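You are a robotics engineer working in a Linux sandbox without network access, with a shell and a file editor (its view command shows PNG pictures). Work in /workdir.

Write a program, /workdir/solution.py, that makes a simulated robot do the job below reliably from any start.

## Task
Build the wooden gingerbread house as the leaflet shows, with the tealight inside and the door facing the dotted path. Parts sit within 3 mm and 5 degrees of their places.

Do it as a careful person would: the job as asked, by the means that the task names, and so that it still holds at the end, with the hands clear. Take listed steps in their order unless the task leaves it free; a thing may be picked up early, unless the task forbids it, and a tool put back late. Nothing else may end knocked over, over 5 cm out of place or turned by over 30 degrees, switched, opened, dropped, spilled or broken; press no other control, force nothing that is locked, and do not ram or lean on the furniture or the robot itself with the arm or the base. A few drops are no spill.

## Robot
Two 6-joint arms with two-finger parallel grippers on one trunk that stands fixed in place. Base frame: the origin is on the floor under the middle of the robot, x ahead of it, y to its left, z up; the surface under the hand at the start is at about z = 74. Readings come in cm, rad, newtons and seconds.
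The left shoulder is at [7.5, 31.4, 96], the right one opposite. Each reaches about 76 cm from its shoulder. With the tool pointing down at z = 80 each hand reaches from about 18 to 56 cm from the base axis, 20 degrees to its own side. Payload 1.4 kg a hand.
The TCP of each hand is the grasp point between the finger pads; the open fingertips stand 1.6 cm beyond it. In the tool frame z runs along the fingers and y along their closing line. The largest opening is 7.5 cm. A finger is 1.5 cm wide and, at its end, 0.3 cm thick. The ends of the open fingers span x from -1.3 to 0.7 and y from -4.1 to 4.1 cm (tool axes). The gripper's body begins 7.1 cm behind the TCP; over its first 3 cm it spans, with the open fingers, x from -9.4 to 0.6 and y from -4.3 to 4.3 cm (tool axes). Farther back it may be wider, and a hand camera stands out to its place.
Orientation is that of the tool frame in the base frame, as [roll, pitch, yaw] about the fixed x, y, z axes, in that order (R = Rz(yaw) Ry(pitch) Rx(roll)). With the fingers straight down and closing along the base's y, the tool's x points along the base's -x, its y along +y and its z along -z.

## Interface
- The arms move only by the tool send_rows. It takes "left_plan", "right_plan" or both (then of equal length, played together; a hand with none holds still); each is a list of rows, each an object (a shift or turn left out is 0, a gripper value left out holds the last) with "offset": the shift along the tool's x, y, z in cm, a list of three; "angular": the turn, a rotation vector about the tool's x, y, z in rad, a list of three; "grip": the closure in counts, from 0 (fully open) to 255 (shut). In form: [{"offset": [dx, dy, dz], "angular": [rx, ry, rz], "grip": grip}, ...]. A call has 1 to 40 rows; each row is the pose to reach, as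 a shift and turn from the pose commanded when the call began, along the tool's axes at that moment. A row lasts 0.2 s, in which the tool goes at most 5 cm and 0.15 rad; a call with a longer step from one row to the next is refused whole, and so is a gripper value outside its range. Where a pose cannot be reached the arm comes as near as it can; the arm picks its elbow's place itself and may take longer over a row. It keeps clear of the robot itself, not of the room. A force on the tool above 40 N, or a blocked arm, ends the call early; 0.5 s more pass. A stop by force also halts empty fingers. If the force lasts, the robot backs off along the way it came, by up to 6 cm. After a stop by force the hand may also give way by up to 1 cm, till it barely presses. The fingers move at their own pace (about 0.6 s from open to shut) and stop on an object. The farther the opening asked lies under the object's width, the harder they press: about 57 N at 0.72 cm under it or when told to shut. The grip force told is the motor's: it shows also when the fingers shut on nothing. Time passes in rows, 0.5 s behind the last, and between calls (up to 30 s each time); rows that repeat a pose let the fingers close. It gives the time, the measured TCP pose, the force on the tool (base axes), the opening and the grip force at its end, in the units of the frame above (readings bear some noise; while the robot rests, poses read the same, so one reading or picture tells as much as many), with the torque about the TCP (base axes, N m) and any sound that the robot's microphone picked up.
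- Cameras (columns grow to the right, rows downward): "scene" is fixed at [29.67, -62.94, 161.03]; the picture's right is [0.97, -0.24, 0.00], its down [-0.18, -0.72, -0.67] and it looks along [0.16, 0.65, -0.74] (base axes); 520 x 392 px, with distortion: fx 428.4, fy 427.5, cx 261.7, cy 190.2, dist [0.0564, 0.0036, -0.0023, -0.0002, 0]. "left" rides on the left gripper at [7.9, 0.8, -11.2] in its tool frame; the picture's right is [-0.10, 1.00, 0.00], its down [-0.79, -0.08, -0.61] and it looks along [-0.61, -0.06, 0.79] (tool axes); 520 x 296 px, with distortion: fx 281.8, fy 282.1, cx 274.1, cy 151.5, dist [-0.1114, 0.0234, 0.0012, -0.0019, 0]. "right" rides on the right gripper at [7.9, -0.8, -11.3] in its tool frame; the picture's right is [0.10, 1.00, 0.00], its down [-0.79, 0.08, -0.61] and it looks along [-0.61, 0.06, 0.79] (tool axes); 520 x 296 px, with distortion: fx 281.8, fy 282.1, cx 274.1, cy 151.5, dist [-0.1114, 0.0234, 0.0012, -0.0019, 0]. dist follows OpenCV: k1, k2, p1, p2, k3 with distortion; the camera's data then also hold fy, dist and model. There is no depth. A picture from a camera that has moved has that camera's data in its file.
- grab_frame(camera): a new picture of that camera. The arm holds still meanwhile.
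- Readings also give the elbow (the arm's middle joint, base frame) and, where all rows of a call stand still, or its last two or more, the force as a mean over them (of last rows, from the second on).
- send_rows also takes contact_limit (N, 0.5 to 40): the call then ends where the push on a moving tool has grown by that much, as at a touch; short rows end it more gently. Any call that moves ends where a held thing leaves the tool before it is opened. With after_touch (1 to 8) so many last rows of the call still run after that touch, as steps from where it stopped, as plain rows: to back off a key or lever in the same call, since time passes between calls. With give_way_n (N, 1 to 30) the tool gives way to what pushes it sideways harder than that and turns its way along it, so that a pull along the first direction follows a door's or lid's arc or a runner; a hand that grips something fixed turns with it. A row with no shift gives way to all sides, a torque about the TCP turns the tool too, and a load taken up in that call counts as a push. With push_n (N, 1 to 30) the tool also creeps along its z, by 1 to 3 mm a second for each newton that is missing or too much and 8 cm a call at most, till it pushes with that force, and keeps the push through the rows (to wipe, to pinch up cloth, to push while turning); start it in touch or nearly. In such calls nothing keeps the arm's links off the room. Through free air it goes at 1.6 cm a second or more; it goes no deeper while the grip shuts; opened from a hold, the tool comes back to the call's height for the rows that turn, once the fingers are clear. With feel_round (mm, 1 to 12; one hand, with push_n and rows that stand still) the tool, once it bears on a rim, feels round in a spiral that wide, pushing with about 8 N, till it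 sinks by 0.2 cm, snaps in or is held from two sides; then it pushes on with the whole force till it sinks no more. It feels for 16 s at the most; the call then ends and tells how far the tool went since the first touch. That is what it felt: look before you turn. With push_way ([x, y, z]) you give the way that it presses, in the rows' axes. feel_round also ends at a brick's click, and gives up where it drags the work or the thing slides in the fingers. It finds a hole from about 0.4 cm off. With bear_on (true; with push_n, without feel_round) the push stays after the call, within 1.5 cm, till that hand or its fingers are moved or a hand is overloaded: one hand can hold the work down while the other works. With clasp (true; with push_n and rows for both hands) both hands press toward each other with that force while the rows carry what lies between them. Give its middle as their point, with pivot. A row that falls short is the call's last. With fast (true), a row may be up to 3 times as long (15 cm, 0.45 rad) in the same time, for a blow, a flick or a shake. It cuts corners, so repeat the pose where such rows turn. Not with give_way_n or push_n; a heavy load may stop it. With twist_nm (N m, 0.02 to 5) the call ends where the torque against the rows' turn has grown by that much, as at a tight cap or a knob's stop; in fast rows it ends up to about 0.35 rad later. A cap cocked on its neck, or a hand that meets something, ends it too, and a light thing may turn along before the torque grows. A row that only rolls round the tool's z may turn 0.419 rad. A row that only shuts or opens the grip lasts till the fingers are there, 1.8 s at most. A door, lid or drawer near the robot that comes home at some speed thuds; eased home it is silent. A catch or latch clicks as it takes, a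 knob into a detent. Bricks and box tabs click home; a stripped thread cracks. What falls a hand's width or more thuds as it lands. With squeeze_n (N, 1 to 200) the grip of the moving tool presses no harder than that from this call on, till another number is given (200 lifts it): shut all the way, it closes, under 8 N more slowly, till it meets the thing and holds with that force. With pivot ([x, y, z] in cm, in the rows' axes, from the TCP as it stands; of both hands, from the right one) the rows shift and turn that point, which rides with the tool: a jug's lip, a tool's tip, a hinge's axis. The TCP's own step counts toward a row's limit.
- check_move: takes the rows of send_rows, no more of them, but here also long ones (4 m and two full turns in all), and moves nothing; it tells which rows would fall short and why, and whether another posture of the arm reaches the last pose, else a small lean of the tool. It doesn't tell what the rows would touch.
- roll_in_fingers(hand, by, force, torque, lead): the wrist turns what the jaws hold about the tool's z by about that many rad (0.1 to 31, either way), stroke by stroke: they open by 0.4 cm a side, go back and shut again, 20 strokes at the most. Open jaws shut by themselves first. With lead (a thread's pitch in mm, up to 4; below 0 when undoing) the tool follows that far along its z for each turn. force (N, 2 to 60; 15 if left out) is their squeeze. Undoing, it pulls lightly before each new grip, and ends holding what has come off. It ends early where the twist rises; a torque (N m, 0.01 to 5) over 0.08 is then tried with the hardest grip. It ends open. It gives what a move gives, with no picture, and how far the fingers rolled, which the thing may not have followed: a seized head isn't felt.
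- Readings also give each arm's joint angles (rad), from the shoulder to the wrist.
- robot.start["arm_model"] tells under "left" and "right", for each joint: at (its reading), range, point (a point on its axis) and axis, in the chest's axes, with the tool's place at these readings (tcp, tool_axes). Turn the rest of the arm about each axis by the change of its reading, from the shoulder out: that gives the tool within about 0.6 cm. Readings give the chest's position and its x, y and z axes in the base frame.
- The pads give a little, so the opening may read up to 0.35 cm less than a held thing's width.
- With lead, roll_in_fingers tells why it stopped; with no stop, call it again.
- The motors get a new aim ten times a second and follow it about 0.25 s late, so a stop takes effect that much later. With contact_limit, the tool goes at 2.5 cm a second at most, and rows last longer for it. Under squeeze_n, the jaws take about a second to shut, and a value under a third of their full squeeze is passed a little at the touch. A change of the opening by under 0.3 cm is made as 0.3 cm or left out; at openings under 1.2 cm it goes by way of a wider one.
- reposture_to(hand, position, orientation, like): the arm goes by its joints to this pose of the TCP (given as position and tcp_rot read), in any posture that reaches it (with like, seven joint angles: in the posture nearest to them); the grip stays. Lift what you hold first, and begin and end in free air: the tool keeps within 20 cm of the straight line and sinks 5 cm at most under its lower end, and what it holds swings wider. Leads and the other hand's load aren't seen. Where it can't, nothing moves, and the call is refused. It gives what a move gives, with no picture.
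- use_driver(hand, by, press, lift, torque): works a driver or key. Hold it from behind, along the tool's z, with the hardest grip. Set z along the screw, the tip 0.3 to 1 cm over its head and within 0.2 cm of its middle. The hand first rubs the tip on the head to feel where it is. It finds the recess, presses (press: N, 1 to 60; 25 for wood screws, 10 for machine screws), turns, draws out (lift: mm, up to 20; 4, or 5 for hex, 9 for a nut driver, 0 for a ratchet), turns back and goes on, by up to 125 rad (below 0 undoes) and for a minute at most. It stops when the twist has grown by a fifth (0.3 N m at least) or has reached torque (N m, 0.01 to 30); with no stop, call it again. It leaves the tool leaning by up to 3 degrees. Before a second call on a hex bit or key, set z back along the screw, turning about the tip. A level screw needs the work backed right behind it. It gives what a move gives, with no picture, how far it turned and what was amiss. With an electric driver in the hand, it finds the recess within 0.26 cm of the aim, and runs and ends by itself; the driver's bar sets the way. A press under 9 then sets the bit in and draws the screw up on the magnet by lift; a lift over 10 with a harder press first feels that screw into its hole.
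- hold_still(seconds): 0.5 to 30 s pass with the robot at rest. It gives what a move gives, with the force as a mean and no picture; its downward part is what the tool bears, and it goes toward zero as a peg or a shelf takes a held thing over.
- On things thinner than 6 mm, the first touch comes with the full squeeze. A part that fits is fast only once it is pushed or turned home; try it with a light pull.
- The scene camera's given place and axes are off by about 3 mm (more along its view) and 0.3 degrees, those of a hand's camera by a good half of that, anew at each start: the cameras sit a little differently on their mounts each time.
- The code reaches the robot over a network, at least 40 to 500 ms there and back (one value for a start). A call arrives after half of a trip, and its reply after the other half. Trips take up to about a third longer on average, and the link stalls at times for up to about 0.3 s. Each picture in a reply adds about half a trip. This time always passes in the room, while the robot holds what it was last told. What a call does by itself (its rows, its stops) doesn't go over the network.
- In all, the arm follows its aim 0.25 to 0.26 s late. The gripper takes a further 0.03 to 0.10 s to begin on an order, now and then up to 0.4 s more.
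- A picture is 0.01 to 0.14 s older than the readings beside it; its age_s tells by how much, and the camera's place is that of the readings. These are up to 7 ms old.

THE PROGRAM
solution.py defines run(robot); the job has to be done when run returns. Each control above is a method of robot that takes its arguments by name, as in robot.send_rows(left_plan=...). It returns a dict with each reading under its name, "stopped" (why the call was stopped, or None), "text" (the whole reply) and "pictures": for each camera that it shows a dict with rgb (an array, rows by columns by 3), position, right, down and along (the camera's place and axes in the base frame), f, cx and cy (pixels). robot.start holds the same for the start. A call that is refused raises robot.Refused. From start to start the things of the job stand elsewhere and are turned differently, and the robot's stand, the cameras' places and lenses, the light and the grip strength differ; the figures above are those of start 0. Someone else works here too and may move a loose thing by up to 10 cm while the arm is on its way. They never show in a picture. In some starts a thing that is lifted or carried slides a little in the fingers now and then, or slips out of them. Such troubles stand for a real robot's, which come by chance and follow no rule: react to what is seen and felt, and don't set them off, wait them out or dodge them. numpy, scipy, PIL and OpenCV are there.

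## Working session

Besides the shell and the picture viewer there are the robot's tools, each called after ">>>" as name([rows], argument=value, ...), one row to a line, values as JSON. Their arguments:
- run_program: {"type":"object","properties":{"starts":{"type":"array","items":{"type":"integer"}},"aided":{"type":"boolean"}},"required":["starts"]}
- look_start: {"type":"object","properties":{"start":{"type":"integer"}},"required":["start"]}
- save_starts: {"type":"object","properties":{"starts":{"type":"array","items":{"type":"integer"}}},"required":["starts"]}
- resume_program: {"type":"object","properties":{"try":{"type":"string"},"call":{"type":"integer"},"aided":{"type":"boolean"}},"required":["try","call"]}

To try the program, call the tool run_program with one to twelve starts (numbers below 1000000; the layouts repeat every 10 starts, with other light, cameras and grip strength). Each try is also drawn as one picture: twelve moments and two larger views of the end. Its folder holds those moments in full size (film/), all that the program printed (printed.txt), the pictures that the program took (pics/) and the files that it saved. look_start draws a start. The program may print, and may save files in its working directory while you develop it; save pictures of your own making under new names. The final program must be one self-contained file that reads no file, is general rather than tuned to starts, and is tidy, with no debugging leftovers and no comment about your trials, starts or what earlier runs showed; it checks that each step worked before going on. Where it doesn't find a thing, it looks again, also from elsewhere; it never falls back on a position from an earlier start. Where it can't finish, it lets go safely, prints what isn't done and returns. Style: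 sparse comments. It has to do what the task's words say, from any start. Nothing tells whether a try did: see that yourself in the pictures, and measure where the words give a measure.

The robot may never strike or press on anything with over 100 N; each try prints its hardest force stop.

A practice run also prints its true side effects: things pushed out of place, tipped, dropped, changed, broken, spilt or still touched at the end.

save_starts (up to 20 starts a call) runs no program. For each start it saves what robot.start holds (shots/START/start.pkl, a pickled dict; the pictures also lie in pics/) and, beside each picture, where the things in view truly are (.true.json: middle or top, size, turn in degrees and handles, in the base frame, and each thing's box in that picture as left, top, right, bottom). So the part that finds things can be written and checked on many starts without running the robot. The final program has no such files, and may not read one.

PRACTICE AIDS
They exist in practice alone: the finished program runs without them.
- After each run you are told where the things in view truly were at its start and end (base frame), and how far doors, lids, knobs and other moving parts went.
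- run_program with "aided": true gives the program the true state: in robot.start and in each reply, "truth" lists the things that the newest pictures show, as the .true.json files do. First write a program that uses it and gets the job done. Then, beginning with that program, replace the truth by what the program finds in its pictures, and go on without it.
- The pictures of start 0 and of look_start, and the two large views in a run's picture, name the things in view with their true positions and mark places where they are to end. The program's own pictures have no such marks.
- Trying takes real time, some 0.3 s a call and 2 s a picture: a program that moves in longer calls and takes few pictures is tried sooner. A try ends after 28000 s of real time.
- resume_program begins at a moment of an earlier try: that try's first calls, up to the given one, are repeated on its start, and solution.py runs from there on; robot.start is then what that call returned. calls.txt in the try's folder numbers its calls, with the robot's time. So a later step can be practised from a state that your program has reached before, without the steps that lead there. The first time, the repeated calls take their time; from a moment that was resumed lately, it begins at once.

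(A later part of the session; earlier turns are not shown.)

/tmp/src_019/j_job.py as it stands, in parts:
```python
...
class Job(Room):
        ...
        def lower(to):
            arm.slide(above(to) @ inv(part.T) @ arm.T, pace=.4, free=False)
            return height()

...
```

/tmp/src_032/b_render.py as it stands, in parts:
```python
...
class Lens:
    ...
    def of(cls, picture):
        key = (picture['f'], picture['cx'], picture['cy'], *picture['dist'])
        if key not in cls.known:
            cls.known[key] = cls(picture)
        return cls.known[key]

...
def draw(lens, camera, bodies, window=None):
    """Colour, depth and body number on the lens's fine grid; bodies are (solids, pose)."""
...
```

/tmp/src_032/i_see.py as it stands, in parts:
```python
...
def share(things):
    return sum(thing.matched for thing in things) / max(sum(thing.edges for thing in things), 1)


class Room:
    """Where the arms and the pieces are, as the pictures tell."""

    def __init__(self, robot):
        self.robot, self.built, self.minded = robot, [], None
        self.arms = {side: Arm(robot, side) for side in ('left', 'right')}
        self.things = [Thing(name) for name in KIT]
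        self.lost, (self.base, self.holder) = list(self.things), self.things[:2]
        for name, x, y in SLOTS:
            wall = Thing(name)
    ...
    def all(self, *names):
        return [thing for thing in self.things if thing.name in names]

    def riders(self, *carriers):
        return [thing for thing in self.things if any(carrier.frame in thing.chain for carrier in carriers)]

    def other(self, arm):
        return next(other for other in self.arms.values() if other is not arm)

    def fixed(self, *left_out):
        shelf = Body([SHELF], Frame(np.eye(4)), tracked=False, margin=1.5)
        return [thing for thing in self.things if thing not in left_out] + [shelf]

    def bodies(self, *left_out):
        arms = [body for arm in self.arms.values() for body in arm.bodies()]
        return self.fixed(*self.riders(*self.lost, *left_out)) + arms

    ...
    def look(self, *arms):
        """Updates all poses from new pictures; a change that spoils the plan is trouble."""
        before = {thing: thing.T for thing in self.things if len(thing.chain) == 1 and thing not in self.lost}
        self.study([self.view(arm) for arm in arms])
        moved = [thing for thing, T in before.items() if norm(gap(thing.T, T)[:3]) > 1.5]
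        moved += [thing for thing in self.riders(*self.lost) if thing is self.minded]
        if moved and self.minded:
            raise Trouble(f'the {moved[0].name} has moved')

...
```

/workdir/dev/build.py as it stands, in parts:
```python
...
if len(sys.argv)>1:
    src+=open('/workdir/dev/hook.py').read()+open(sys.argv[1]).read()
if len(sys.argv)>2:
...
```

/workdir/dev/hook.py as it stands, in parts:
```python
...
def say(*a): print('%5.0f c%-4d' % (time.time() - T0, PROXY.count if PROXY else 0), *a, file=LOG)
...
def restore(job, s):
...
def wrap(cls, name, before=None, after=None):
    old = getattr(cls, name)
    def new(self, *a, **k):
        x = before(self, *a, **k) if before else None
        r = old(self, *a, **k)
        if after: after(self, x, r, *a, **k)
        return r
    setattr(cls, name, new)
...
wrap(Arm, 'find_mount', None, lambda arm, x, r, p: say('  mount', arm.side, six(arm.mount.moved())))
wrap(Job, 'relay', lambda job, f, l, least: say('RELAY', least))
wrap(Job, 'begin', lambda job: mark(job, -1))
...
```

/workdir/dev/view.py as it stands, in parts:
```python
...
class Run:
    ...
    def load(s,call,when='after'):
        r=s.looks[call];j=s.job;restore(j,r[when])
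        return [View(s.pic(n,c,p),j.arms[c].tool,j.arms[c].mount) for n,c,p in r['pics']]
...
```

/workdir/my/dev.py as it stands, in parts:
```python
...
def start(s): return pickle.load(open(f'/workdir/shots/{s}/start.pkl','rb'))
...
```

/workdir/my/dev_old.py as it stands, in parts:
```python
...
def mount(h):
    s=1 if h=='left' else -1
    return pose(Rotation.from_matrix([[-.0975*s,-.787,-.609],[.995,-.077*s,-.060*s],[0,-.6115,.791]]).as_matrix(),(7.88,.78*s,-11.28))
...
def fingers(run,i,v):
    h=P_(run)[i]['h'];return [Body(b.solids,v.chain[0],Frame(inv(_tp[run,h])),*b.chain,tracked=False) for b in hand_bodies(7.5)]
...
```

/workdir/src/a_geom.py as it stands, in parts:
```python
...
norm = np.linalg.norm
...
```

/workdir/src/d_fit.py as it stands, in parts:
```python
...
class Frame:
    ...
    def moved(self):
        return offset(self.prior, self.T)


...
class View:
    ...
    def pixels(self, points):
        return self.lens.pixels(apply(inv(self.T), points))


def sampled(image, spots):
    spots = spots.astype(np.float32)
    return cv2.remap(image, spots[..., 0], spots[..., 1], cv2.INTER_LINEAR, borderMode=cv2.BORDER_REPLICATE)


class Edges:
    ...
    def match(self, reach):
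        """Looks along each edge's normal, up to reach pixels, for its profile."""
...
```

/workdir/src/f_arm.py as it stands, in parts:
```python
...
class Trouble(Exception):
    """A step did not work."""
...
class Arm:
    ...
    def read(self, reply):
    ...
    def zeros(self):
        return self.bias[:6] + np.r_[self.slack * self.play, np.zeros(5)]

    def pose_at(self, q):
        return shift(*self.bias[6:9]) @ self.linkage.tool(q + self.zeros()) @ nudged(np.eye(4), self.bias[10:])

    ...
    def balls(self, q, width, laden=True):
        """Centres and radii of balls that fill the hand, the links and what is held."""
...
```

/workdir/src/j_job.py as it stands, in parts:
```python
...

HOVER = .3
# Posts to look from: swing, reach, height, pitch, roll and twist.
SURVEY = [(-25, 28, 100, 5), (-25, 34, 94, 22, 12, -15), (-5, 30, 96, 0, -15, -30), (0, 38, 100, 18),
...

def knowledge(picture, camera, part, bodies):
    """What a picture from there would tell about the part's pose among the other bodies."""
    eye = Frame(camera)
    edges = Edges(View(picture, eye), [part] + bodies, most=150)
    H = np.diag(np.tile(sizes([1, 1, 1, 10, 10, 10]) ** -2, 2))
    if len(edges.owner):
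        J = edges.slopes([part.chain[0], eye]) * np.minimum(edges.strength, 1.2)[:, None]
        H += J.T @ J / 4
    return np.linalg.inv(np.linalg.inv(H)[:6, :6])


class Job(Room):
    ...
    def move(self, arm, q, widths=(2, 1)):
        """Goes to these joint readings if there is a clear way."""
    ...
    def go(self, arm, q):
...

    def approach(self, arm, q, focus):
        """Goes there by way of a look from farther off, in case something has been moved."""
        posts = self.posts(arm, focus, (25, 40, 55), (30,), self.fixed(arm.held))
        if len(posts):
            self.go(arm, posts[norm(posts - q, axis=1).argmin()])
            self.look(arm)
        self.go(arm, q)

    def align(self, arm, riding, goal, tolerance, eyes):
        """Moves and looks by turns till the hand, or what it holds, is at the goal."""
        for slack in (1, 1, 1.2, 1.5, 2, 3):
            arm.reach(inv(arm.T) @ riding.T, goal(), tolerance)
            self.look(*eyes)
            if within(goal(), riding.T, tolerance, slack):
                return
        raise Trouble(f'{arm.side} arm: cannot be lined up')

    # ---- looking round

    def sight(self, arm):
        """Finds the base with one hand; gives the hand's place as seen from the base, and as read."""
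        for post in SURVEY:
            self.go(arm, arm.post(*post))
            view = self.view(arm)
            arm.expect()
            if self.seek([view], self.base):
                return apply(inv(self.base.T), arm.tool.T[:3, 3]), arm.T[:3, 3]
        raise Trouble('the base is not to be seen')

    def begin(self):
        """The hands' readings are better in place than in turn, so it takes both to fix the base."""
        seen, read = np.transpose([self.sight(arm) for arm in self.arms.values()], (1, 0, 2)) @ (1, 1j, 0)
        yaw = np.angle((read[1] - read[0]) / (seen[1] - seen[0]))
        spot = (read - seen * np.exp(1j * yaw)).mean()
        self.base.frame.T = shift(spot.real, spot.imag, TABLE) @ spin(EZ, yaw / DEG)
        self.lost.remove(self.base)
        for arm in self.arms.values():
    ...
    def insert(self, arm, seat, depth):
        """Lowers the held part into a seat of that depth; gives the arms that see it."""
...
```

View /tmp/m.png

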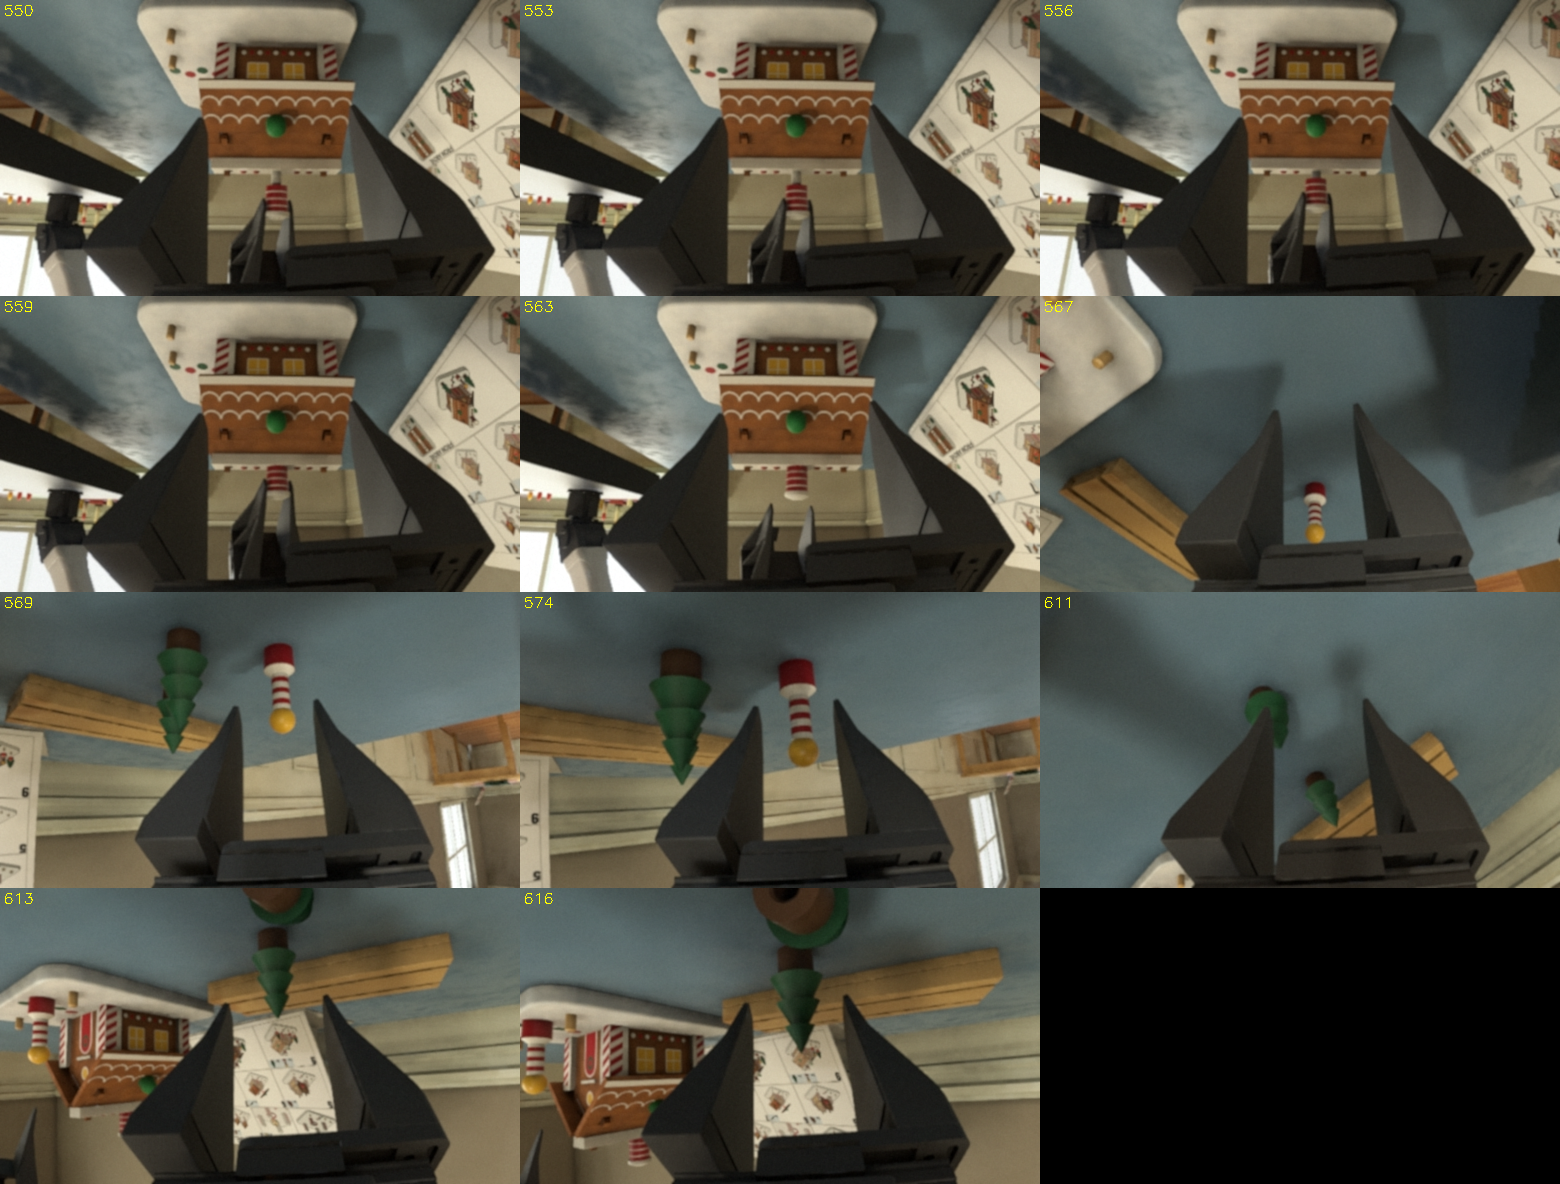

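```bash
cd /workdir && cat > /tmp/t.py <<'EOF'
import cv2,numpy as np,glob,os,json
ims=[]
for n in (611,578,582,583,585,586,587,588,589,590,591):
    f='/workdir/runs/033_start227/pics/%03d_left.png'%n
    if not os.path.exists(f): continue
    j=json.load(open(f[:-3]+'json')); im=cv2.imread(f)
    R=np.array([j['right'],j['down'],j['along']]);p=np.array(j['position'])
    K=np.array([[j['f'],0,j['cx']],[0,j['fy'],j['cy']],[0,0,1]])
    k=3 if n==611 else 1.5
    im=cv2.resize(im,None,fx=k,fy=k,interpolation=cv2.INTER_CUBIC)
    for xy,c in (((40.4,22.2),(0,0,255)),((47.7,25.4),(0,255,255)),((42.9,29.2),(255,0,255)),((37.5,28.2),(255,255,255))):
        P=(np.array([[*xy,74],[*xy,80.2]])-p)@R.T
        u=cv2.projectPoints(P,np.zeros(3),np.zeros(3),K,np.array(j['dist']))[0][:,0]
        if (P[:,2]>1).all(): cv2.arrowedLine(im,*[tuple(((x+.5)*k).astype(int)) for x in u],c,1)
    cv2.putText(im,str(n),(3,15),0,.5,(0,255,255),1); ims.append(im); print(n,p,j['along'])
rest=ims[1:5]
while len(rest)%2: rest.append(0*rest[0])
cv2.imwrite('/tmp/m.png',np.vstack([ims[0]]+[np.hstack(rest[i:i+2]) for i in range(0,len(rest),2)]))
EOF
python /tmp/t.py; ls runs/033_start227/pics | grep png | awk -F_ '$1>=563 && $1<=613' | tr '\n' ' '
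```

```text
611 [28.15 36.97 93.5 ] [0.5917, -0.2965, -0.7496]
578 [28.43 18.14 79.63] [0.6529, 0.7132, -0.255]
583 [24.9  20.22 95.19] [0.5013, -0.4286, -0.7517]
589 [28.09  8.57 84.17] [0.905, -0.3313, -0.2671]
563_left.png 567_left.png 569_left.png 574_left.png 578_left.png 581_left.png 583_left.png 589_left.png 590_right.png 593_left.png 594_right.png 596_left.png 597_right.png 600_left.png 601_right.png 603_left.png 604_right.png 607_left.png 608_right.png 611_left.png 613_left.png 
```

View /tmp/m.png

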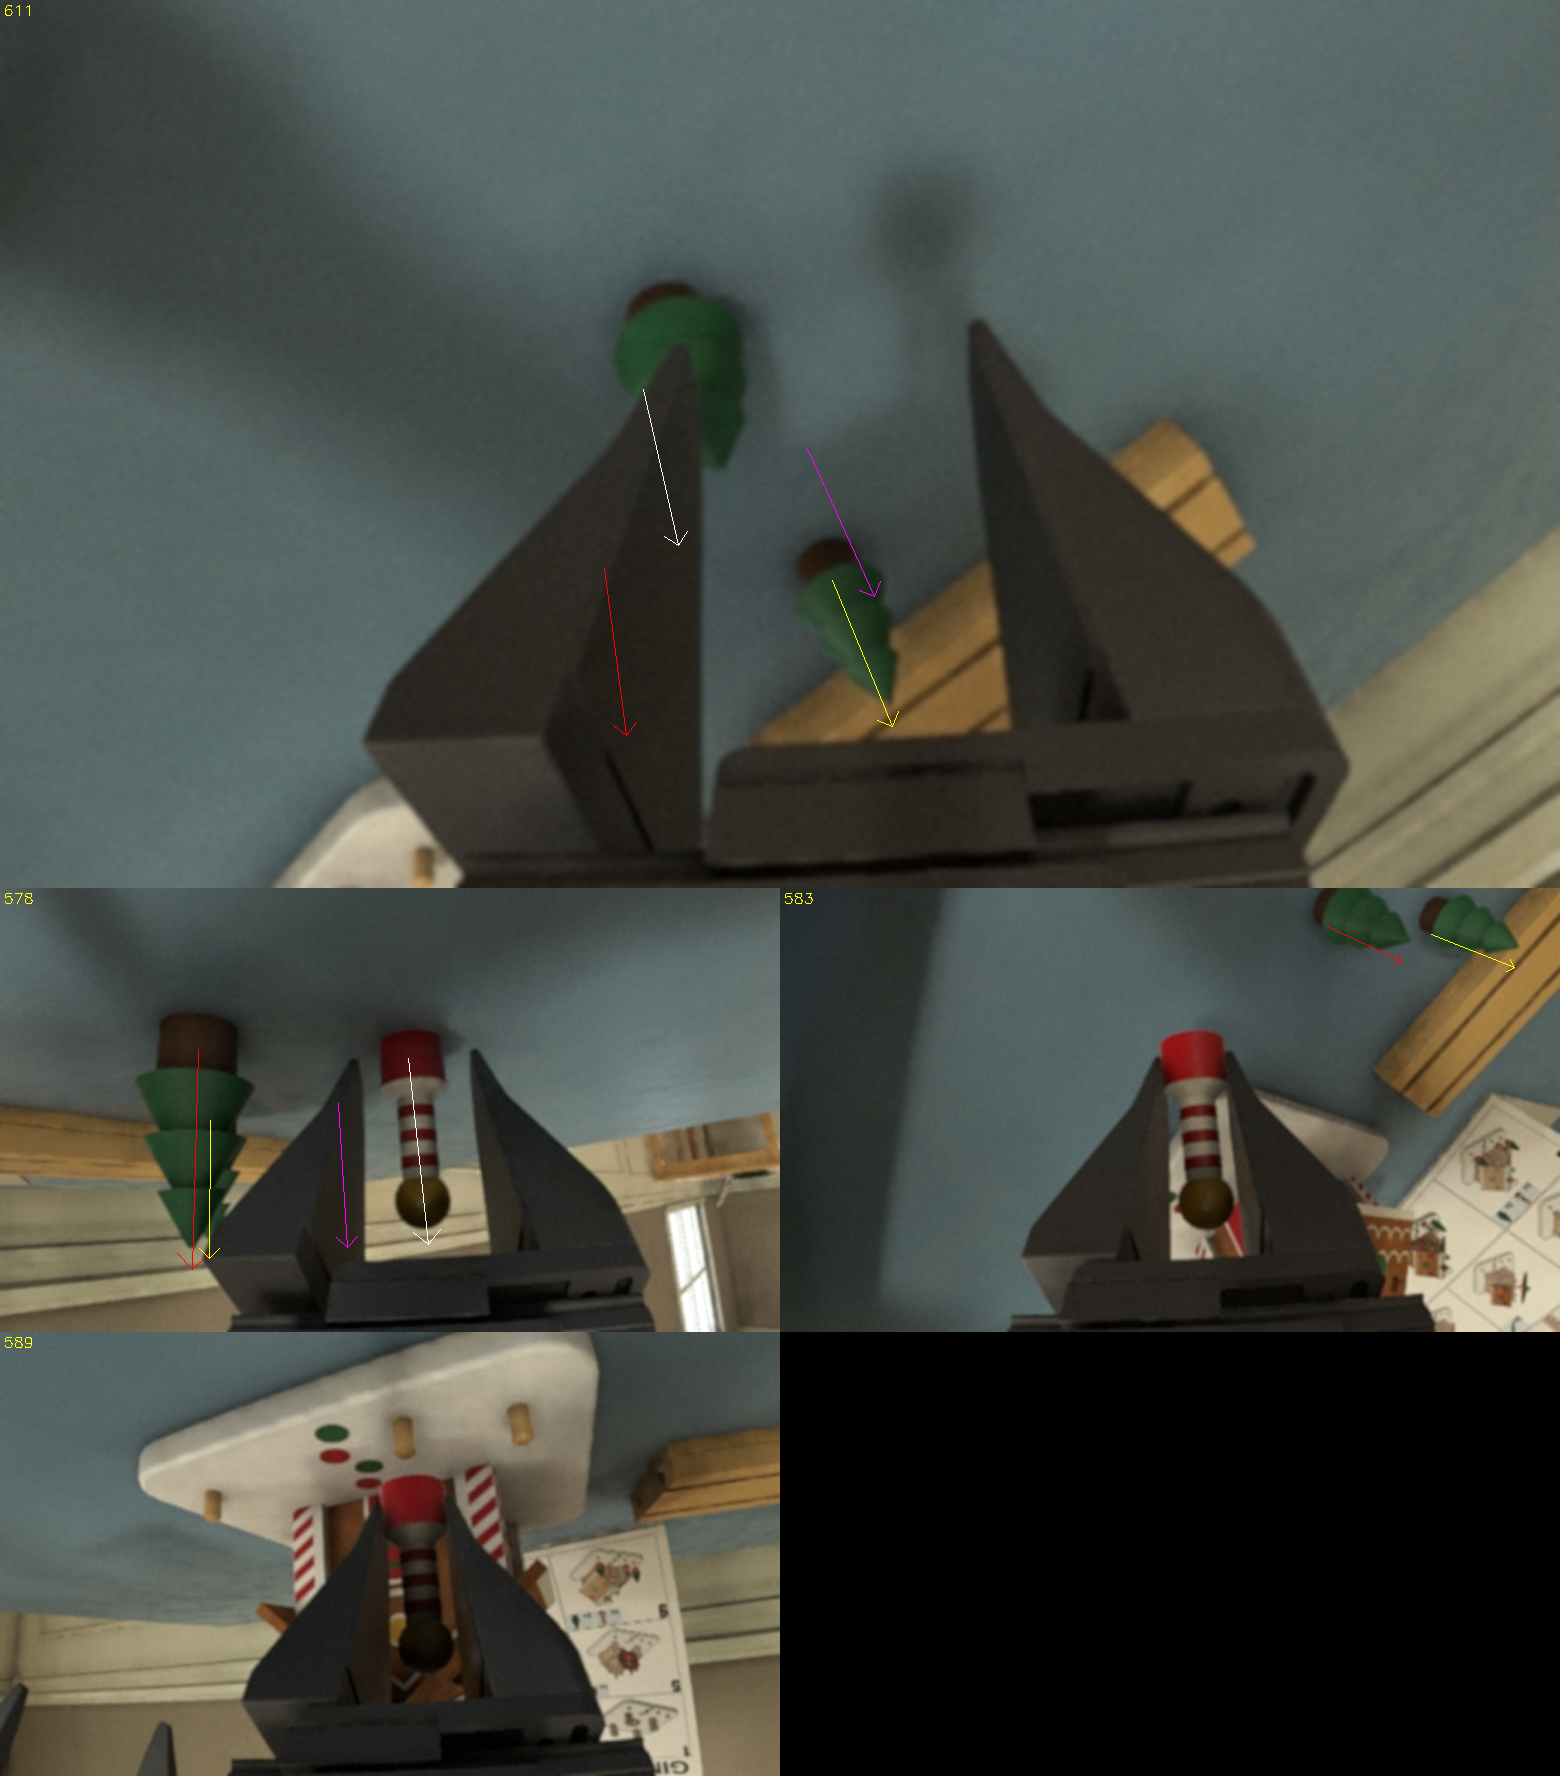

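```bash
cd /workdir && ls runs | sed 's/_.*//' | uniq -c | tr '\n' ' '; echo; for d in runs/02[3-9]_* runs/03[0-2]_*; do [ -f $d/log.txt ] || continue; awk -v d=${d#runs/} '/PICK|PLACE/{act=$3" "$4" "$5" "$6; n=0} /  look/{n++} /!gone/{g=$4" "$5} /!found/ && $4!="base"{ $1="";print d, "|", substr(act,1,24), "| look", n+1, "|", $0} /!found base/ && act!=""{ $1="";print d, "|", substr(act,1,24), "| look", n+1, "|", $0} /slipped/{$1="";print d,"|",substr(act,1,24),"| look",n,"|",$0}' $d/log.txt; done | cut -c1-150
```

```text
      1 002       1 003       1 004       1 005       1 006       2 007       1 008       1 009       1 010       1 011       1 012       1 013       1 014      10 015      10 016       1 017       1 018       9 019      10 020       1 021       1 022       1 023       1 024       1 025      10 026      10 027      10 028       4 029      10 030       1 031      12 032      10 033 
026_start150 | PICK left ridge bar | look 6 |  c511 !found ridge bar [ 27.64 -20.5 ] -> [ 27.65 -20.18] 59.8
026_start150 | PICK left ridge bar | look 7 |  c534 !found ridge bar [ 27.67 -20.4 ] -> [ 27.83 -20.22] 59.9
026_start150 | PICK left ridge bar | look 6 |  c550 !found ridge bar [ 27.72 -20.3 ] -> [ 27.86 -20.32] 60.0
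026_start150 | PICK left ridge bar | look 6 |  c571 !found ridge bar [ 27.75 -20.33] -> [ 27.72 -20.1 ] 59.6
026_start150 | PICK left ridge bar | look 7 |  c593 !found ridge bar [ 27.69 -20.2 ] -> [ 27.64 -20.14] -120.2
026_start150 | PICK left ridge bar | look 7 |  c613 !found ridge bar [ 27.66 -20.24] -> [ 27.65 -20.03] 60.0
026_start151 | PLACE side wall  | look 13 |  c125 !found holder [55.96 27.76] -> [55.95 27.43] -90.4
026_start151 | PICK left fir [37.1 | look 2 |  c580 !found fir [37.16 29.89] -> [29.78 35.25] 30.3
026_start158 | PICK left roof panel | look 1 |  c339 !found roof panel [ 28.14 -12.44] -> [ 27.31 -12.31] -0.5
026_start158 | PLACE chimney   | look 7 |  c494 !found holder [60.21 38.31] -> [60.26 38.51] 113.2
026_start159 | PICK right tealight [43. | look 6 |  c38 !found tealight [43.43 18.64] -> [43.2 18.48] 46.0
026_start159 | PLACE side wall  | look 13 |  c133 !found holder [57.82 28.19] -> [57.72 28.27] -103.1
027_start160 | PICK left roof panel | look 4 |  c332 !found roof panel [ 35.92 -11.81] -> [35.76 -2.89] 1.7
027_start163 | PLACE side wall  | look 1 |  c132 !found holder [60.64 26.25] -> [58.15 23.83] -95.7
027_start165 | PLACE roof panel  | look 3 |  c261 !found roof panel [ 46.77 -15.22] -> [ 45.99 -19.9 ] -82.9
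027_start165 | PLACE roof panel  | look 2 |  c282 !found roof panel [ 45.46 -19.85] -> [ 47.17 -21.37] -89.8
027_start166 | PLACE side wall  | look 13 |  c122 !found holder [58.34 28.53] -> [58.32 28.5 ] -84.4
027_start168 | PICK right chimney [ | look 3 |  c443 !found chimney [ 65.62 -19.07] -> [ 58.73 -12.54] 60.3
028_start173 | PLACE side wall  | look 1 |  c156 !found holder [60.41 26.08] -> [58.67 25.46] -93.0
028_start174 | PLACE roof panel  | look 4 |  c345 !found roof panel [43.87 -0.55] -> [40.71 -3.75] 17.8
028_start179 | PLACE side wall  | look 39 |  c202 !found holder [57.67 28.54] -> [56.73 29.1 ] -100.1
030_start190 | PICK left ridge bar | look 2 |  c501 !found ridge bar [ 36.07 -19.99] -> [ 44.14 -18.23] 0.5
030_start192 | PICK right chimney [ | look 3 |  c435 !found chimney [ 71.56 -31.06] -> [ 78.47 -32.73] -92.5
030_start193 | PICK right roof panel | look 2 |  c298 !found roof panel [ 47.47 -16.76] -> [ 56.1 -15.69] -83.3
030_start196 | PICK right tealight [38. | look 2 |  c27 !found tealight [38.49 11.23] -> [34.83 7.34] -76.6
030_start196 | PLACE side wall  | look 10 |  c124 !found holder [58.23 28.69] -> [58.22 28.54] -84.0
030_start197 | PICK right roof panel | look 3 |  c287 !found roof panel [ 44.75 -29.93] -> [ 37.73 -29.49] -95.2
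030_start198 | PLACE tealight   | look 7 |  c60 !found fir [42.69 38.79] -> [39.4 45.38] 34.9
032_start200 | PICK right roof panel | look 3 |  c311 !found roof panel [ 51.36 -30.01] -> [ 44.73 -28.8 ] -92.3
032_start203 |  | look 4 |  c14 !found chimney [ 41.43 -30.53] -> [ 58.32 -33.96] 174.1
032_start204 | PICK left side wall | look 1 |  c65 !found lamp post [48.31 40.97] -> [48.33 41.65] -16.8
032_start205 | PICK right tealight [45. | look 4 |  c29 !found tealight [45.71 17.09] -> [55.09 19.97] -169.8
032_start206 | PICK right roof panel | look 3 |  c329 !found roof panel [ 43.59 -29.6 ] -> [ 48.07 -32.82] -92.4
032_start208 | PICK left tealight [47.9 | look 1 |  c29 !found base [52.28 13.33] -> [46.9 15.44] -84.0
```

```bash
cd /workdir && grep -H -E "slipped|left the|SOUND" runs/*/log.txt | cut -c1-170 | head -20; echo; grep -c '!slip' runs/0[23][0-9]_*/log.txt | awk -F: '$2>0' | tr '\n' ' '; echo; grep -h '!slip' runs/03[02]_*/log.txt | cut -c1-90 | head -30; grep -A3 PICK runs/032_start207/log.txt | grep -E 'PICK|look' | cut -c1-150; cat dev/e0.py; cat dev/plan.py
```

```text
runs/019_start131/log.txt:  487 c286  STOP send_rows stopped in row 8 (right hand): the held thing left the tool; the commanded pose is now the measured one []
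runs/019_start131/log.txt:  488 c287  !TROUBLE right arm: stopped in row 8 (right hand): the held thing left the tool; the commanded pose is now the measured one
runs/019_start134/log.txt:  716 c473  SOUND {'heard': 'thud'}
runs/027_start165/log.txt:  464 c254  STOP send_rows stopped in row 14 (right hand): the held thing left the tool; the commanded pose is now the measured one []
runs/027_start165/log.txt:  464 c255  !TROUBLE right arm: stopped in row 14 (right hand): the held thing left the tool; the commanded pose is now the measured one
runs/028_start174/log.txt:  552 c333  STOP send_rows stopped in row 15 (left hand): the held thing left the tool; the commanded pose is now the measured one []
runs/028_start174/log.txt:  553 c334  !TROUBLE left arm: stopped in row 15 (left hand): the held thing left the tool; the commanded pose is now the measured one

runs/020_start140/log.txt:2 runs/020_start145/log.txt:1 runs/020_start148/log.txt:1 runs/023_start145/log.txt:1 runs/026_start153/log.txt:1 runs/027_start162/log.txt:1 runs/027_start169/log.txt:1 runs/028_start178/log.txt:1 runs/029_start187/log.txt:2 runs/029_start189/log.txt:1 runs/030_start198/log.txt:1 runs/030_start199/log.txt:1 runs/032_start203/log.txt:1 runs/032_start206/log.txt:1 runs/032_start208/log.txt:1 
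  224 c53     !slip [-0.04 -0.21 0.11 1.4 0.3 -0.1] 99 -> 124
  257 c77     !slip [-0.37 -0.04 -0.04 -0.2 -0.6 0.9] 140 -> 164
  266 c56     !slip [0.04 -0.05 0.09 -1.8 -2.5 0.1] 40 -> 63
  186 c39     !slip [0.13 0.11 -0.04 2.8 -3.0 -0.1] 93 -> 114
  253 c58     !slip [-0.02 -0.18 0.11 0.5 -0.0 -0.1] 103 -> 128
  185 c16   PICK left tealight [45.76 15.19 74.  ] tool z [ 0.7  -0.08 -0.71]
  189 c19     look l ba:311/331 ro:73/73 te:87/89 ri:78/79 | l[0.05 0.28 -0.05 -0.4 -0.3 0.1]
  261 c59   PICK left side wall [56.25 31.6  74.8 ] tool z [ 0.13  0.56 -0.82]
  265 c62     look l ba:79/147 ho:307/333 la:164/164 fi:71/73 fi:42/42 si:127/127 si:159/169 wi:289/293 | l[-0.02 -0.31 -0.18 0.2 -0.2 0.1]
  337 c110  PICK left side wall [54.59 20.15 74.8 ] tool z [ 0.01 -0.51 -0.86]
  426 c161  PICK left window gable [59.48 19.57 74.82] tool z [ 0.77 -0.1  -0.63]
  492 c208  PICK left door gable [60.99 30.95 74.8 ] tool z [ 0.58 -0.08 -0.81]
  564 c259  PICK right roof panel [ 44.9  -29.58  74.  ] tool z [ 0. -0. -1.]
  567 c262    look r ba:113/113 ro:279/286 ro:310/312 ri:229/229 ch:85/88 | r[-0.12 0.05 0.09 -0.2 -0.0 0.1]
  652 c305  PICK right roof panel [ 47.8  -16.77  74.  ] tool z [-0. -0. -1.]
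  692 c328  PICK left roof panel [31.92 -4.1  74.  ] tool z [ 0. -0. -1.]
  765 c373  PICK right ridge bar [ 63.04 -18.58  74.  ] tool z [ 0.38  0.67 -0.64]
  769 c376    look r ri:196/196 ch:143/147 | r[-0.00 0.08 -0.02 -0.3 -0.1 0.1]
  839 c419  PICK right chimney [ 71.58 -28.92  74.  ] tool z [ 0.77 -0.01 -0.64]
  843 c422    look r ch:126/129 | r[-0.03 -0.01 -0.03 -0.0 -0.1 0.0]
  902 c466  PICK left lamp post [37.54 28.49 74.  ] tool z [ 0.52 -0.37 -0.77]
  905 c469    look l ho:160/169 la:110/110 | l[-0.17 -0.01 -0.17 -0.3 -0.7 0.1]
  973 c510  PICK left fir [47.75 25.66 74.  ] tool z [-0.01 -0.71 -0.71]
  977 c513    look l ho:269/336 fi:92/92 | l[-0.06 0.09 -0.22 -0.4 -0.2 -0.1]
 1040 c559  PICK left fir [40.39 22.61 74.  ] tool z [-0.02 -0.64 -0.77]
 1045 c562    look l ho:205/300 fi:79/79 | l[0.07 -0.00 -0.26 -0.6 -0.3 -0.1]
"""plan.py SEEDS : the planner alone on made-up layouts"""
import sys,os,pickle,glob
os.environ.setdefault('OMP_NUM_THREADS','1');os.environ.setdefault('OPENBLAS_NUM_THREADS','1')
exec(''.join(open(f).read() for f in sorted(glob.glob('/workdir/src/*.py'))))
np.set_printoptions(precision=2,suppress=True,linewidth=200)
START=pickle.load(open('/workdir/shots/0/start.pkl','rb'))
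class R:
    start=START
    class Refused(Exception):pass
    def reposture_to(x,**k):return START
def follow(s,path,free=True): s.q=np.array(path[-1]);s.tool.T=s.T
def jaws(s,w): s.width=w or PINCH[JOB.minded.name][1]-.1
Arm.follow,Arm.jaws=follow,jaws
Room.look=lambda s,*a:None
Job.sink=lambda s,arm,seat,depth,eyes:arm.slide(seat()@inv(arm.held.frame.T))
EV=[]
_t=Trouble.__init__
def tinit(e,*a): EV.append('T:'+a[0]);_t(e,*a)
Trouble.__init__=tinit
_pair=Grips.pair
def pair(s,a,b):
    r=_pair(s,a,b);s.last=r[0];return r
Grips.pair=pair
_pick=Job.pick
def pick(s,arm,part,taken):
    if sys._getframe(1).f_code.co_name=='fetch':
        sc=s.grips[part.name].last;EV.append(part.name[:2]+arm.side[0].upper()+('%.1f'%sc if sc<.4 else ''))
    else: EV.append('~')
    _pick(s,arm,part,taken)
Job.pick=pick
_watch=Job.watch
def watch(s,*a,**k):
    e=_watch(s,*a,**k)
    if len(e)<2:EV.append('blind')
    return e
Job.watch=watch
def layout(job,seed):
    g=np.random.default_rng(seed);U=g.uniform
    dx,dy=U(-1.5,1.5),U(-12,12) if seed%2 else U(-2,2)
    spec=[((48.5,58.5),(0,4),-90,12),((55,62),(25,32),-90,20),((43,52),(-18,-14),-90,20),((40,52),(-32,-27),-90,20),((35,48),(11,19),0,0),((37,50),(28,41),0,0),((35,49),(17,24),0,0),((35,48),(25,33),0,0),((59,68),(-20,-14),0,35),((54,73.5),(-35,-18),0,0)]
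    done=[]
    for t,(x,y,a,da) in zip(job.things,spec):
        for k in range(300):
            t.frame.T=shift(U(*x)+dx,U(*y)+dy,TABLE)@spin(EZ,a+U(-da,da)+(90*(t.name in('ridge bar','roof panel')) if 0 else 0))@(shift(y=2.75) if t is job.base else np.eye(4))@TURN.get(t.name,np.eye(4))
            if not done or clearances(apply(t.T,filling(t.solids))+(0,0,3),0,[Body(b.solids,Frame(shift(z=3)@b.T)) for b in done]).min()>1.9:break
        done.append(t)
    job.lost=[];return dy
TURN={}
def one(seed):
    global JOB,chance
    chance=np.random.default_rng(seed);EV.clear();JOB=job=Job(R());dy=layout(job,seed)
    for a in job.arms.values(): a.q=tucked(a,45);a.tool.T=a.T
    ok='ok  '
    try:
        for step in STEPS: job.build(*step)
    except Trouble: ok='FAIL'
    job.leave()
    ev=[k+('*%d'%len(list(v)) if k[:2]=='T:' else '') for k,v in itertools.groupby(EV)]
    return '%d %s dy%3d b%s h%s '%(seed,ok,dy,job.base.T[:2,3].round().astype(int),job.holder.T[:2,3].round().astype(int))+' '.join(ev)[:260]
if __name__=='__main__':
    from multiprocessing import Pool
    with Pool(2) as p:
        for l in p.imap(one,eval(sys.argv[1])): print(l,flush=True)
```

```bash
cd /workdir && cat > /tmp/e.py <<'EOF'
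from dev.sub import sub
sub('j_job.py',
(("    def approach(self, arm, q, focus):","    def align("),'''    def approach(self, arm, q, focus):
        """Goes there by way of looks from farther off: at the spot, and at all that may have been moved into the way."""
        missing, obstacles = len(self.lost), self.fixed(arm.held)
        unseen = [thing for thing in self.loose() if self.nearby(thing, *arm.balls(q, arm.width))]
        posts = self.posts(arm, focus, (25, 40, 55), (30,), obstacles)
        if len(posts):
            self.go(arm, posts[norm(posts - q, axis=1).argmin()])
        for looks_left in (2, 1, 0):
            self.look(arm)
            if len(self.lost) > missing:
                raise Trouble(f'the {self.lost[-1].name} has moved')
            unseen = [thing for thing in unseen if not confirmed(self.riders(thing))]
            if not unseen or not looks_left:
                break
            spots = np.array([thing.corners().mean(0) for thing in unseen])
            posts = np.vstack([self.posts(arm, spot, (40, 55, 70), (32,), obstacles) for spot in (focus, spots[0])])
            worth = self.in_view(arm, posts, spots).sum(1) * (abs(posts - arm.q).max(1) > .3)
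            if not worth.any() or not self.move(arm, posts[(worth * (9 - norm(posts - q, axis=1))).argmax()], [2]):
                break
        self.go(arm, q)

    def nearby(self, thing, centres, radii):
        corners = np.vstack([rider.corners() for rider in self.riders(thing)])
        low = centres[:, 2] - radii < corners[:, 2].max() + .5
        return (norm(centres[low, None, :2] - corners[:, :2], axis=2) < radii[low, None] + STRAY).any()

    def in_view(self, arm, posts, spots):
        """Which spots the hand's camera would show from each post, clear of the fingers and of what they hold."""
        lens, hand = Lens.of(self.robot.start['pictures'][arm.side]), arm.bodies() + [arm.held] * bool(arm.held)
        owner = draw(lens, arm.T @ arm.mount.T, [(body.solids, body.T) for body in hand])[2][::Lens.FINE, ::Lens.FINE]
        free = cv2.erode(np.float32(owner < 0), np.ones((41, 41)), borderValue=0)
        cameras = arm.pose_at(posts) @ arm.mount.T
        local = (spots - cameras[:, None, :3, 3]) @ cameras[:, :3, :3]
        return (sampled(free, lens.pixels(local)) > .5) & (local[..., 2] > 10) if len(posts) else local[..., 2] > 0

'''),
("HOVER = .3\n","HOVER, STRAY = .3, 10.5\n"))
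sub('i_see.py',
("""class Room:
""","""def confirmed(things):
    return sum(thing.matched for thing in things) > 15 and share(things) > .5


class Room:
"""),
("""    def other(self, arm):
""","""    def loose(self):
        return [thing for thing in self.things if len(thing.chain) == 1 and thing not in self.lost]

    def other(self, arm):
"""),
("for thing in self.things if len(thing.chain) == 1 and thing not in self.lost}","for thing in self.loose()}"))
EOF
python -c "import sys;sys.path.insert(0,'/workdir');exec(open('/tmp/e.py').read())"; cat my/dev.py | head -30; sed -n 40,80p dev/view.py
```

```text
import sys,pickle,json,time,glob
sys.path.insert(0,'/workdir')
for f in sorted(glob.glob('/workdir/src/*.py')): exec(compile(open(f).read(),f,'exec'))
from my.mont import mont
from my.showlog import pics
from my.geo import ortho,grid
from my.plot import panel
np.set_printoptions(precision=2,suppress=True,linewidth=170)
def campose(p): return pose(Rotation.from_matrix(np.array([p['right'],p['down'],p['along']]).T).as_matrix(),p['position'])
def truth(start,name):
    o={}
    for s in (start%10,start%10+10):
      for c in ('scene','left','right'):
        for t in json.load(open(f'/workdir/shots/{s}/pics/000_{c}.true.json'))['things']:
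            if name in t['name']: o[tuple(t['centre'])]=t
    return [shift(*t['centre'][:2],t['foot_top_z'][0])@spin(EZ,t['yaw']) for t in o.values()]
def bgr(a): return np.ascontiguousarray(np.clip(a,0,255).astype(np.uint8)[::-1,::-1,::-1])

def overlay(view,bodies,k=2,sets=None):
    c,d,o=draw(view.lens,view.T,[(b.solids,b.T) for b in bodies])
    im=cv2.resize(view.rgb,None,fx=2,fy=2,interpolation=cv2.INTER_CUBIC)
    if sets is None:
        e=(np.abs(np.diff(c,axis=0,append=0)).sum(2)>60)|(np.abs(np.diff(c,axis=1,append=0)).sum(2)>60)
        im[e]=.35*im[e]+.65*np.array([0,255,255])
    if k!=2: im=cv2.resize(im,None,fx=k/2,fy=k/2,interpolation=cv2.INTER_AREA if k<2 else cv2.INTER_LINEAR)
    im=np.ascontiguousarray(im)
    for E in sets or []:
        if E.view is view:
            for u,w,m in zip(view.pixels(E.points()),E.weight,E.misses()):
                cv2.circle(im,tuple(((u+.5)*k).astype(int).tolist()),1,(0,255,0) if w>.1 and abs(m)<1 else (255,255,0) if w>.1 else (255,0,255),-1)
                if dots:
                    sets=edge_sets([v],B)
                    for e in sets:e.match(2)
                im=overlay(v,B,k,sets)
                if crop:
                    held=[a.held for a in s.job.arms.values() if a.held]
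                    t=held[0] if held else s.job.built[-1]
                    u=(v.pixels(t.corners().mean(0))+.5)*k;u=np.array(im.shape[1::-1])-u
                    im=cv2.getRectSubPix(im,(crop,crop*3//4),tuple(map(float,u)))
                ims.append(im[::-1,::-1].copy() if cam=='scene' else im);lab.append(f'{n} {cam}')
        mont(ims,cols,out,1,lab)
if __name__=='__main__':
    kw=dict(a.split('=') for a in sys.argv[3:]);Run(sys.argv[1]).show(eval(sys.argv[2]+','),**{k:eval(v) for k,v in kw.items()})
```

```bash
cd /workdir && cat > /tmp/e.py <<'EOF'
from dev.sub import sub
sub('j_job.py',
(("    def approach(self, arm, q, focus):","    def align("),'''    def approach(self, arm, q, focus):
        """Goes there by way of looks at the spot and at all that may have been moved into the hand's way."""
        known = self.loose()
        unseen = [thing for thing in known if could_meet(self.riders(thing), *arm.balls(q, arm.width))]
        posts = self.posts(arm, focus, (25, 40, 55), (30,), self.fixed(arm.held))
        if len(posts):
            self.go(arm, posts[norm(posts - q, axis=1).argmin()])
        for looks_left in (2, 1, 0):
            self.look(arm)
            for thing in set(known) & set(self.lost):
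                raise Trouble(f'the {thing.name} has moved')
            unseen = [thing for thing in unseen if not confirmed(self.riders(thing))]
            if not (unseen and looks_left and self.turn_to(arm, unseen, focus, q)):
                break
        self.go(arm, q)

    def turn_to(self, arm, things, focus, near):
        """Goes to a new post from which the camera sees the most of these things past the fingers."""
        spots = np.array([thing.corners().mean(0) for thing in things])
        posts = np.vstack([arm.q, *(self.posts(arm, spot, (40, 55, 70), (32,), self.fixed(arm.held))
                                    for spot in (focus, spots[0]))])
        lens, hand = Lens.of(self.robot.start['pictures'][arm.side]), arm.bodies() + [arm.held] * bool(arm.held)
        owner = draw(lens, arm.T @ arm.mount.T, [(body.solids, body.T) for body in hand])[2][::Lens.FINE, ::Lens.FINE]
        free = cv2.erode(np.float32(owner < 0), np.ones((41, 41)), borderValue=0)
        cameras = arm.pose_at(posts) @ arm.mount.T
        local = (spots - cameras[:, None, :3, 3]) @ cameras[:, :3, :3]
        shown = (sampled(free, lens.pixels(local)) * (local[..., 2] > 10)).sum(1)
        worth = shown * (abs(posts - arm.q).max(1) > .3) / (1 + norm(posts - near, axis=1))
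        return worth.any() and self.move(arm, posts[worth.argmax()], [2])

'''),
("""def knowledge(""",'''def could_meet(things, centres, radii):
    """Whether these things would touch the balls if they were moved."""
    corners = np.vstack([thing.corners() for thing in things])
    low = centres[:, 2] - radii < corners[:, 2].max() + .5
    return (norm(centres[low, None, :2] - corners[:, :2], axis=2) < radii[low, None] + STRAY).any()


def knowledge('''))
EOF
python -c "import sys;sys.path.insert(0,'/workdir');exec(open('/tmp/e.py').read())"
cat > /tmp/t.py <<'EOF'
import sys,re
sys.path.insert(0,'/workdir')
from dev.view import *
for name in ('032_start207','032_start200','032_start204','032_start208'):
    r=Run(name);j=r.job;calls=sorted(r.looks);out=[]
    for l in open(r.dir+'/log.txt'):
        m=re.match(r'\s*\d+ c(\d+)\s+(PICK|PLACE) (.*)',l)
        if not m: continue
        c=[k for k in calls if k>int(m[1])]
        if len(c)<2: continue
        look=r.looks[c[0]];restore(j,look['after'])
        for t,d in zip(j.things,look['after']['things']): t.edges,t.matched=d['edges'],d['matched']
        arm=j.arms[look['pics'][0][1]];q=r.looks[c[1]]['after']['arms'][arm.side]['q']
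        near=[t for t in j.loose() if could_meet(j.riders(t),*arm.balls(q,arm.width))]
        un=[t for t in near if not confirmed(j.riders(t))]
        s=m[2][:2].lower()+':'+m[3].replace('left ','').replace('right ','')[:2]
        if un:
            q0=arm.q.copy();got=[]
            j.move=lambda a,p,w:got.append(p) or True
            t0=time.time();ok=j.turn_to(arm,un,arm.pose_at(q)[:3,3]-(0,0,4),q)
            s+='(%s %s)'%(','.join(t.name[:2]+'%d/%d'%(t.matched,t.edges) for t in un),'d%.1f'%norm(got[0]-q) if ok else 'NONE')
        out.append(s)
    print(name,' '.join(out))
EOF
/tmp/run.sh /tmp/t.py
```

```text
032_start207 pi:te(la0/0,fi0/0,fi4/6 d1.6) pl:te pi:si pl:si pi:si pl:si pi:wi pl:wi(ho0/0 d1.2) pi:do pl:do pi:ro pl:ro pi:ro pi:ro pl:ro pi:ri pl:ri pi:ch pl:ch pi:la(fi11/11 d1.0) pl:la pi:fi(fi0/0 d0.8) pl:fi(ba19/51 NONE) pi:fi pl:fi
032_start200 pi:te(fi0/0 d1.4) pl:te pi:si pl:si pi:si pl:si pi:wi pl:wi pi:do pl:do pi:ro pi:ro pl:ro pi:ro pi:ro pl:ro pi:ri pi:ri pl:ri pi:ch pl:ch pi:la pl:la pi:fi pl:fi pi:fi pl:fi
032_start204 pi:te(fi6/16,fi0/0 d2.5) pl:te pi:si pl:si pi:si pl:si pi:wi pl:wi(ho0/0 NONE) pi:do pl:do pi:ro pl:ro pi:ro pi:ro pl:ro pi:ri pl:ri pi:ch pl:ch pi:la pl:la pi:fi pl:fi pi:fi pl:fi
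032_start208 pi:te pi:te(ho0/0 d0.7) pl:te pi:si pl:si pi:si pl:si pi:wi pl:wi pi:do pl:do pi:ro pl:ro pi:ro pi:ro pl:ro pi:ri(ba0/0 d1.5) pl:ri pi:ch pl:ch pi:la pl:la pi:fi pl:fi pi:fi pl:fi
```

```bash
cd /workdir && cat > /tmp/e.py <<'EOF'
from dev.sub import sub
sub('j_job.py',
("""            for thing in set(known) & set(self.lost):
                raise Trouble(f'the {thing.name} has moved')
""","""            strays = [thing for thing in known if thing in self.lost]
            if strays:
                raise Trouble(f'the {strays[0].name} has moved')
"""))
sub('/workdir/dev/hook.py',
("wrap(Job, 'relay',","wrap(Job, 'turn_to', None, lambda job, x, r, arm, things, *a: say('  !turn', '+'.join(t.name[:2] for t in things), r))\nwrap(Job, 'relay',"))
EOF
python -c "import sys;sys.path.insert(0,'/workdir');exec(open('/tmp/e.py').read())"; python dev/build.py dev/e0.py; awk 'length>120 {print FILENAME": "FNR": "$0}' src/*.py; sed -n 705,720p runs/019_start134/log.txt | cut -c1-160; echo; sed -n 480,500p runs/019_start131/log.txt | cut -c1-160
```

```text
(no output)
```

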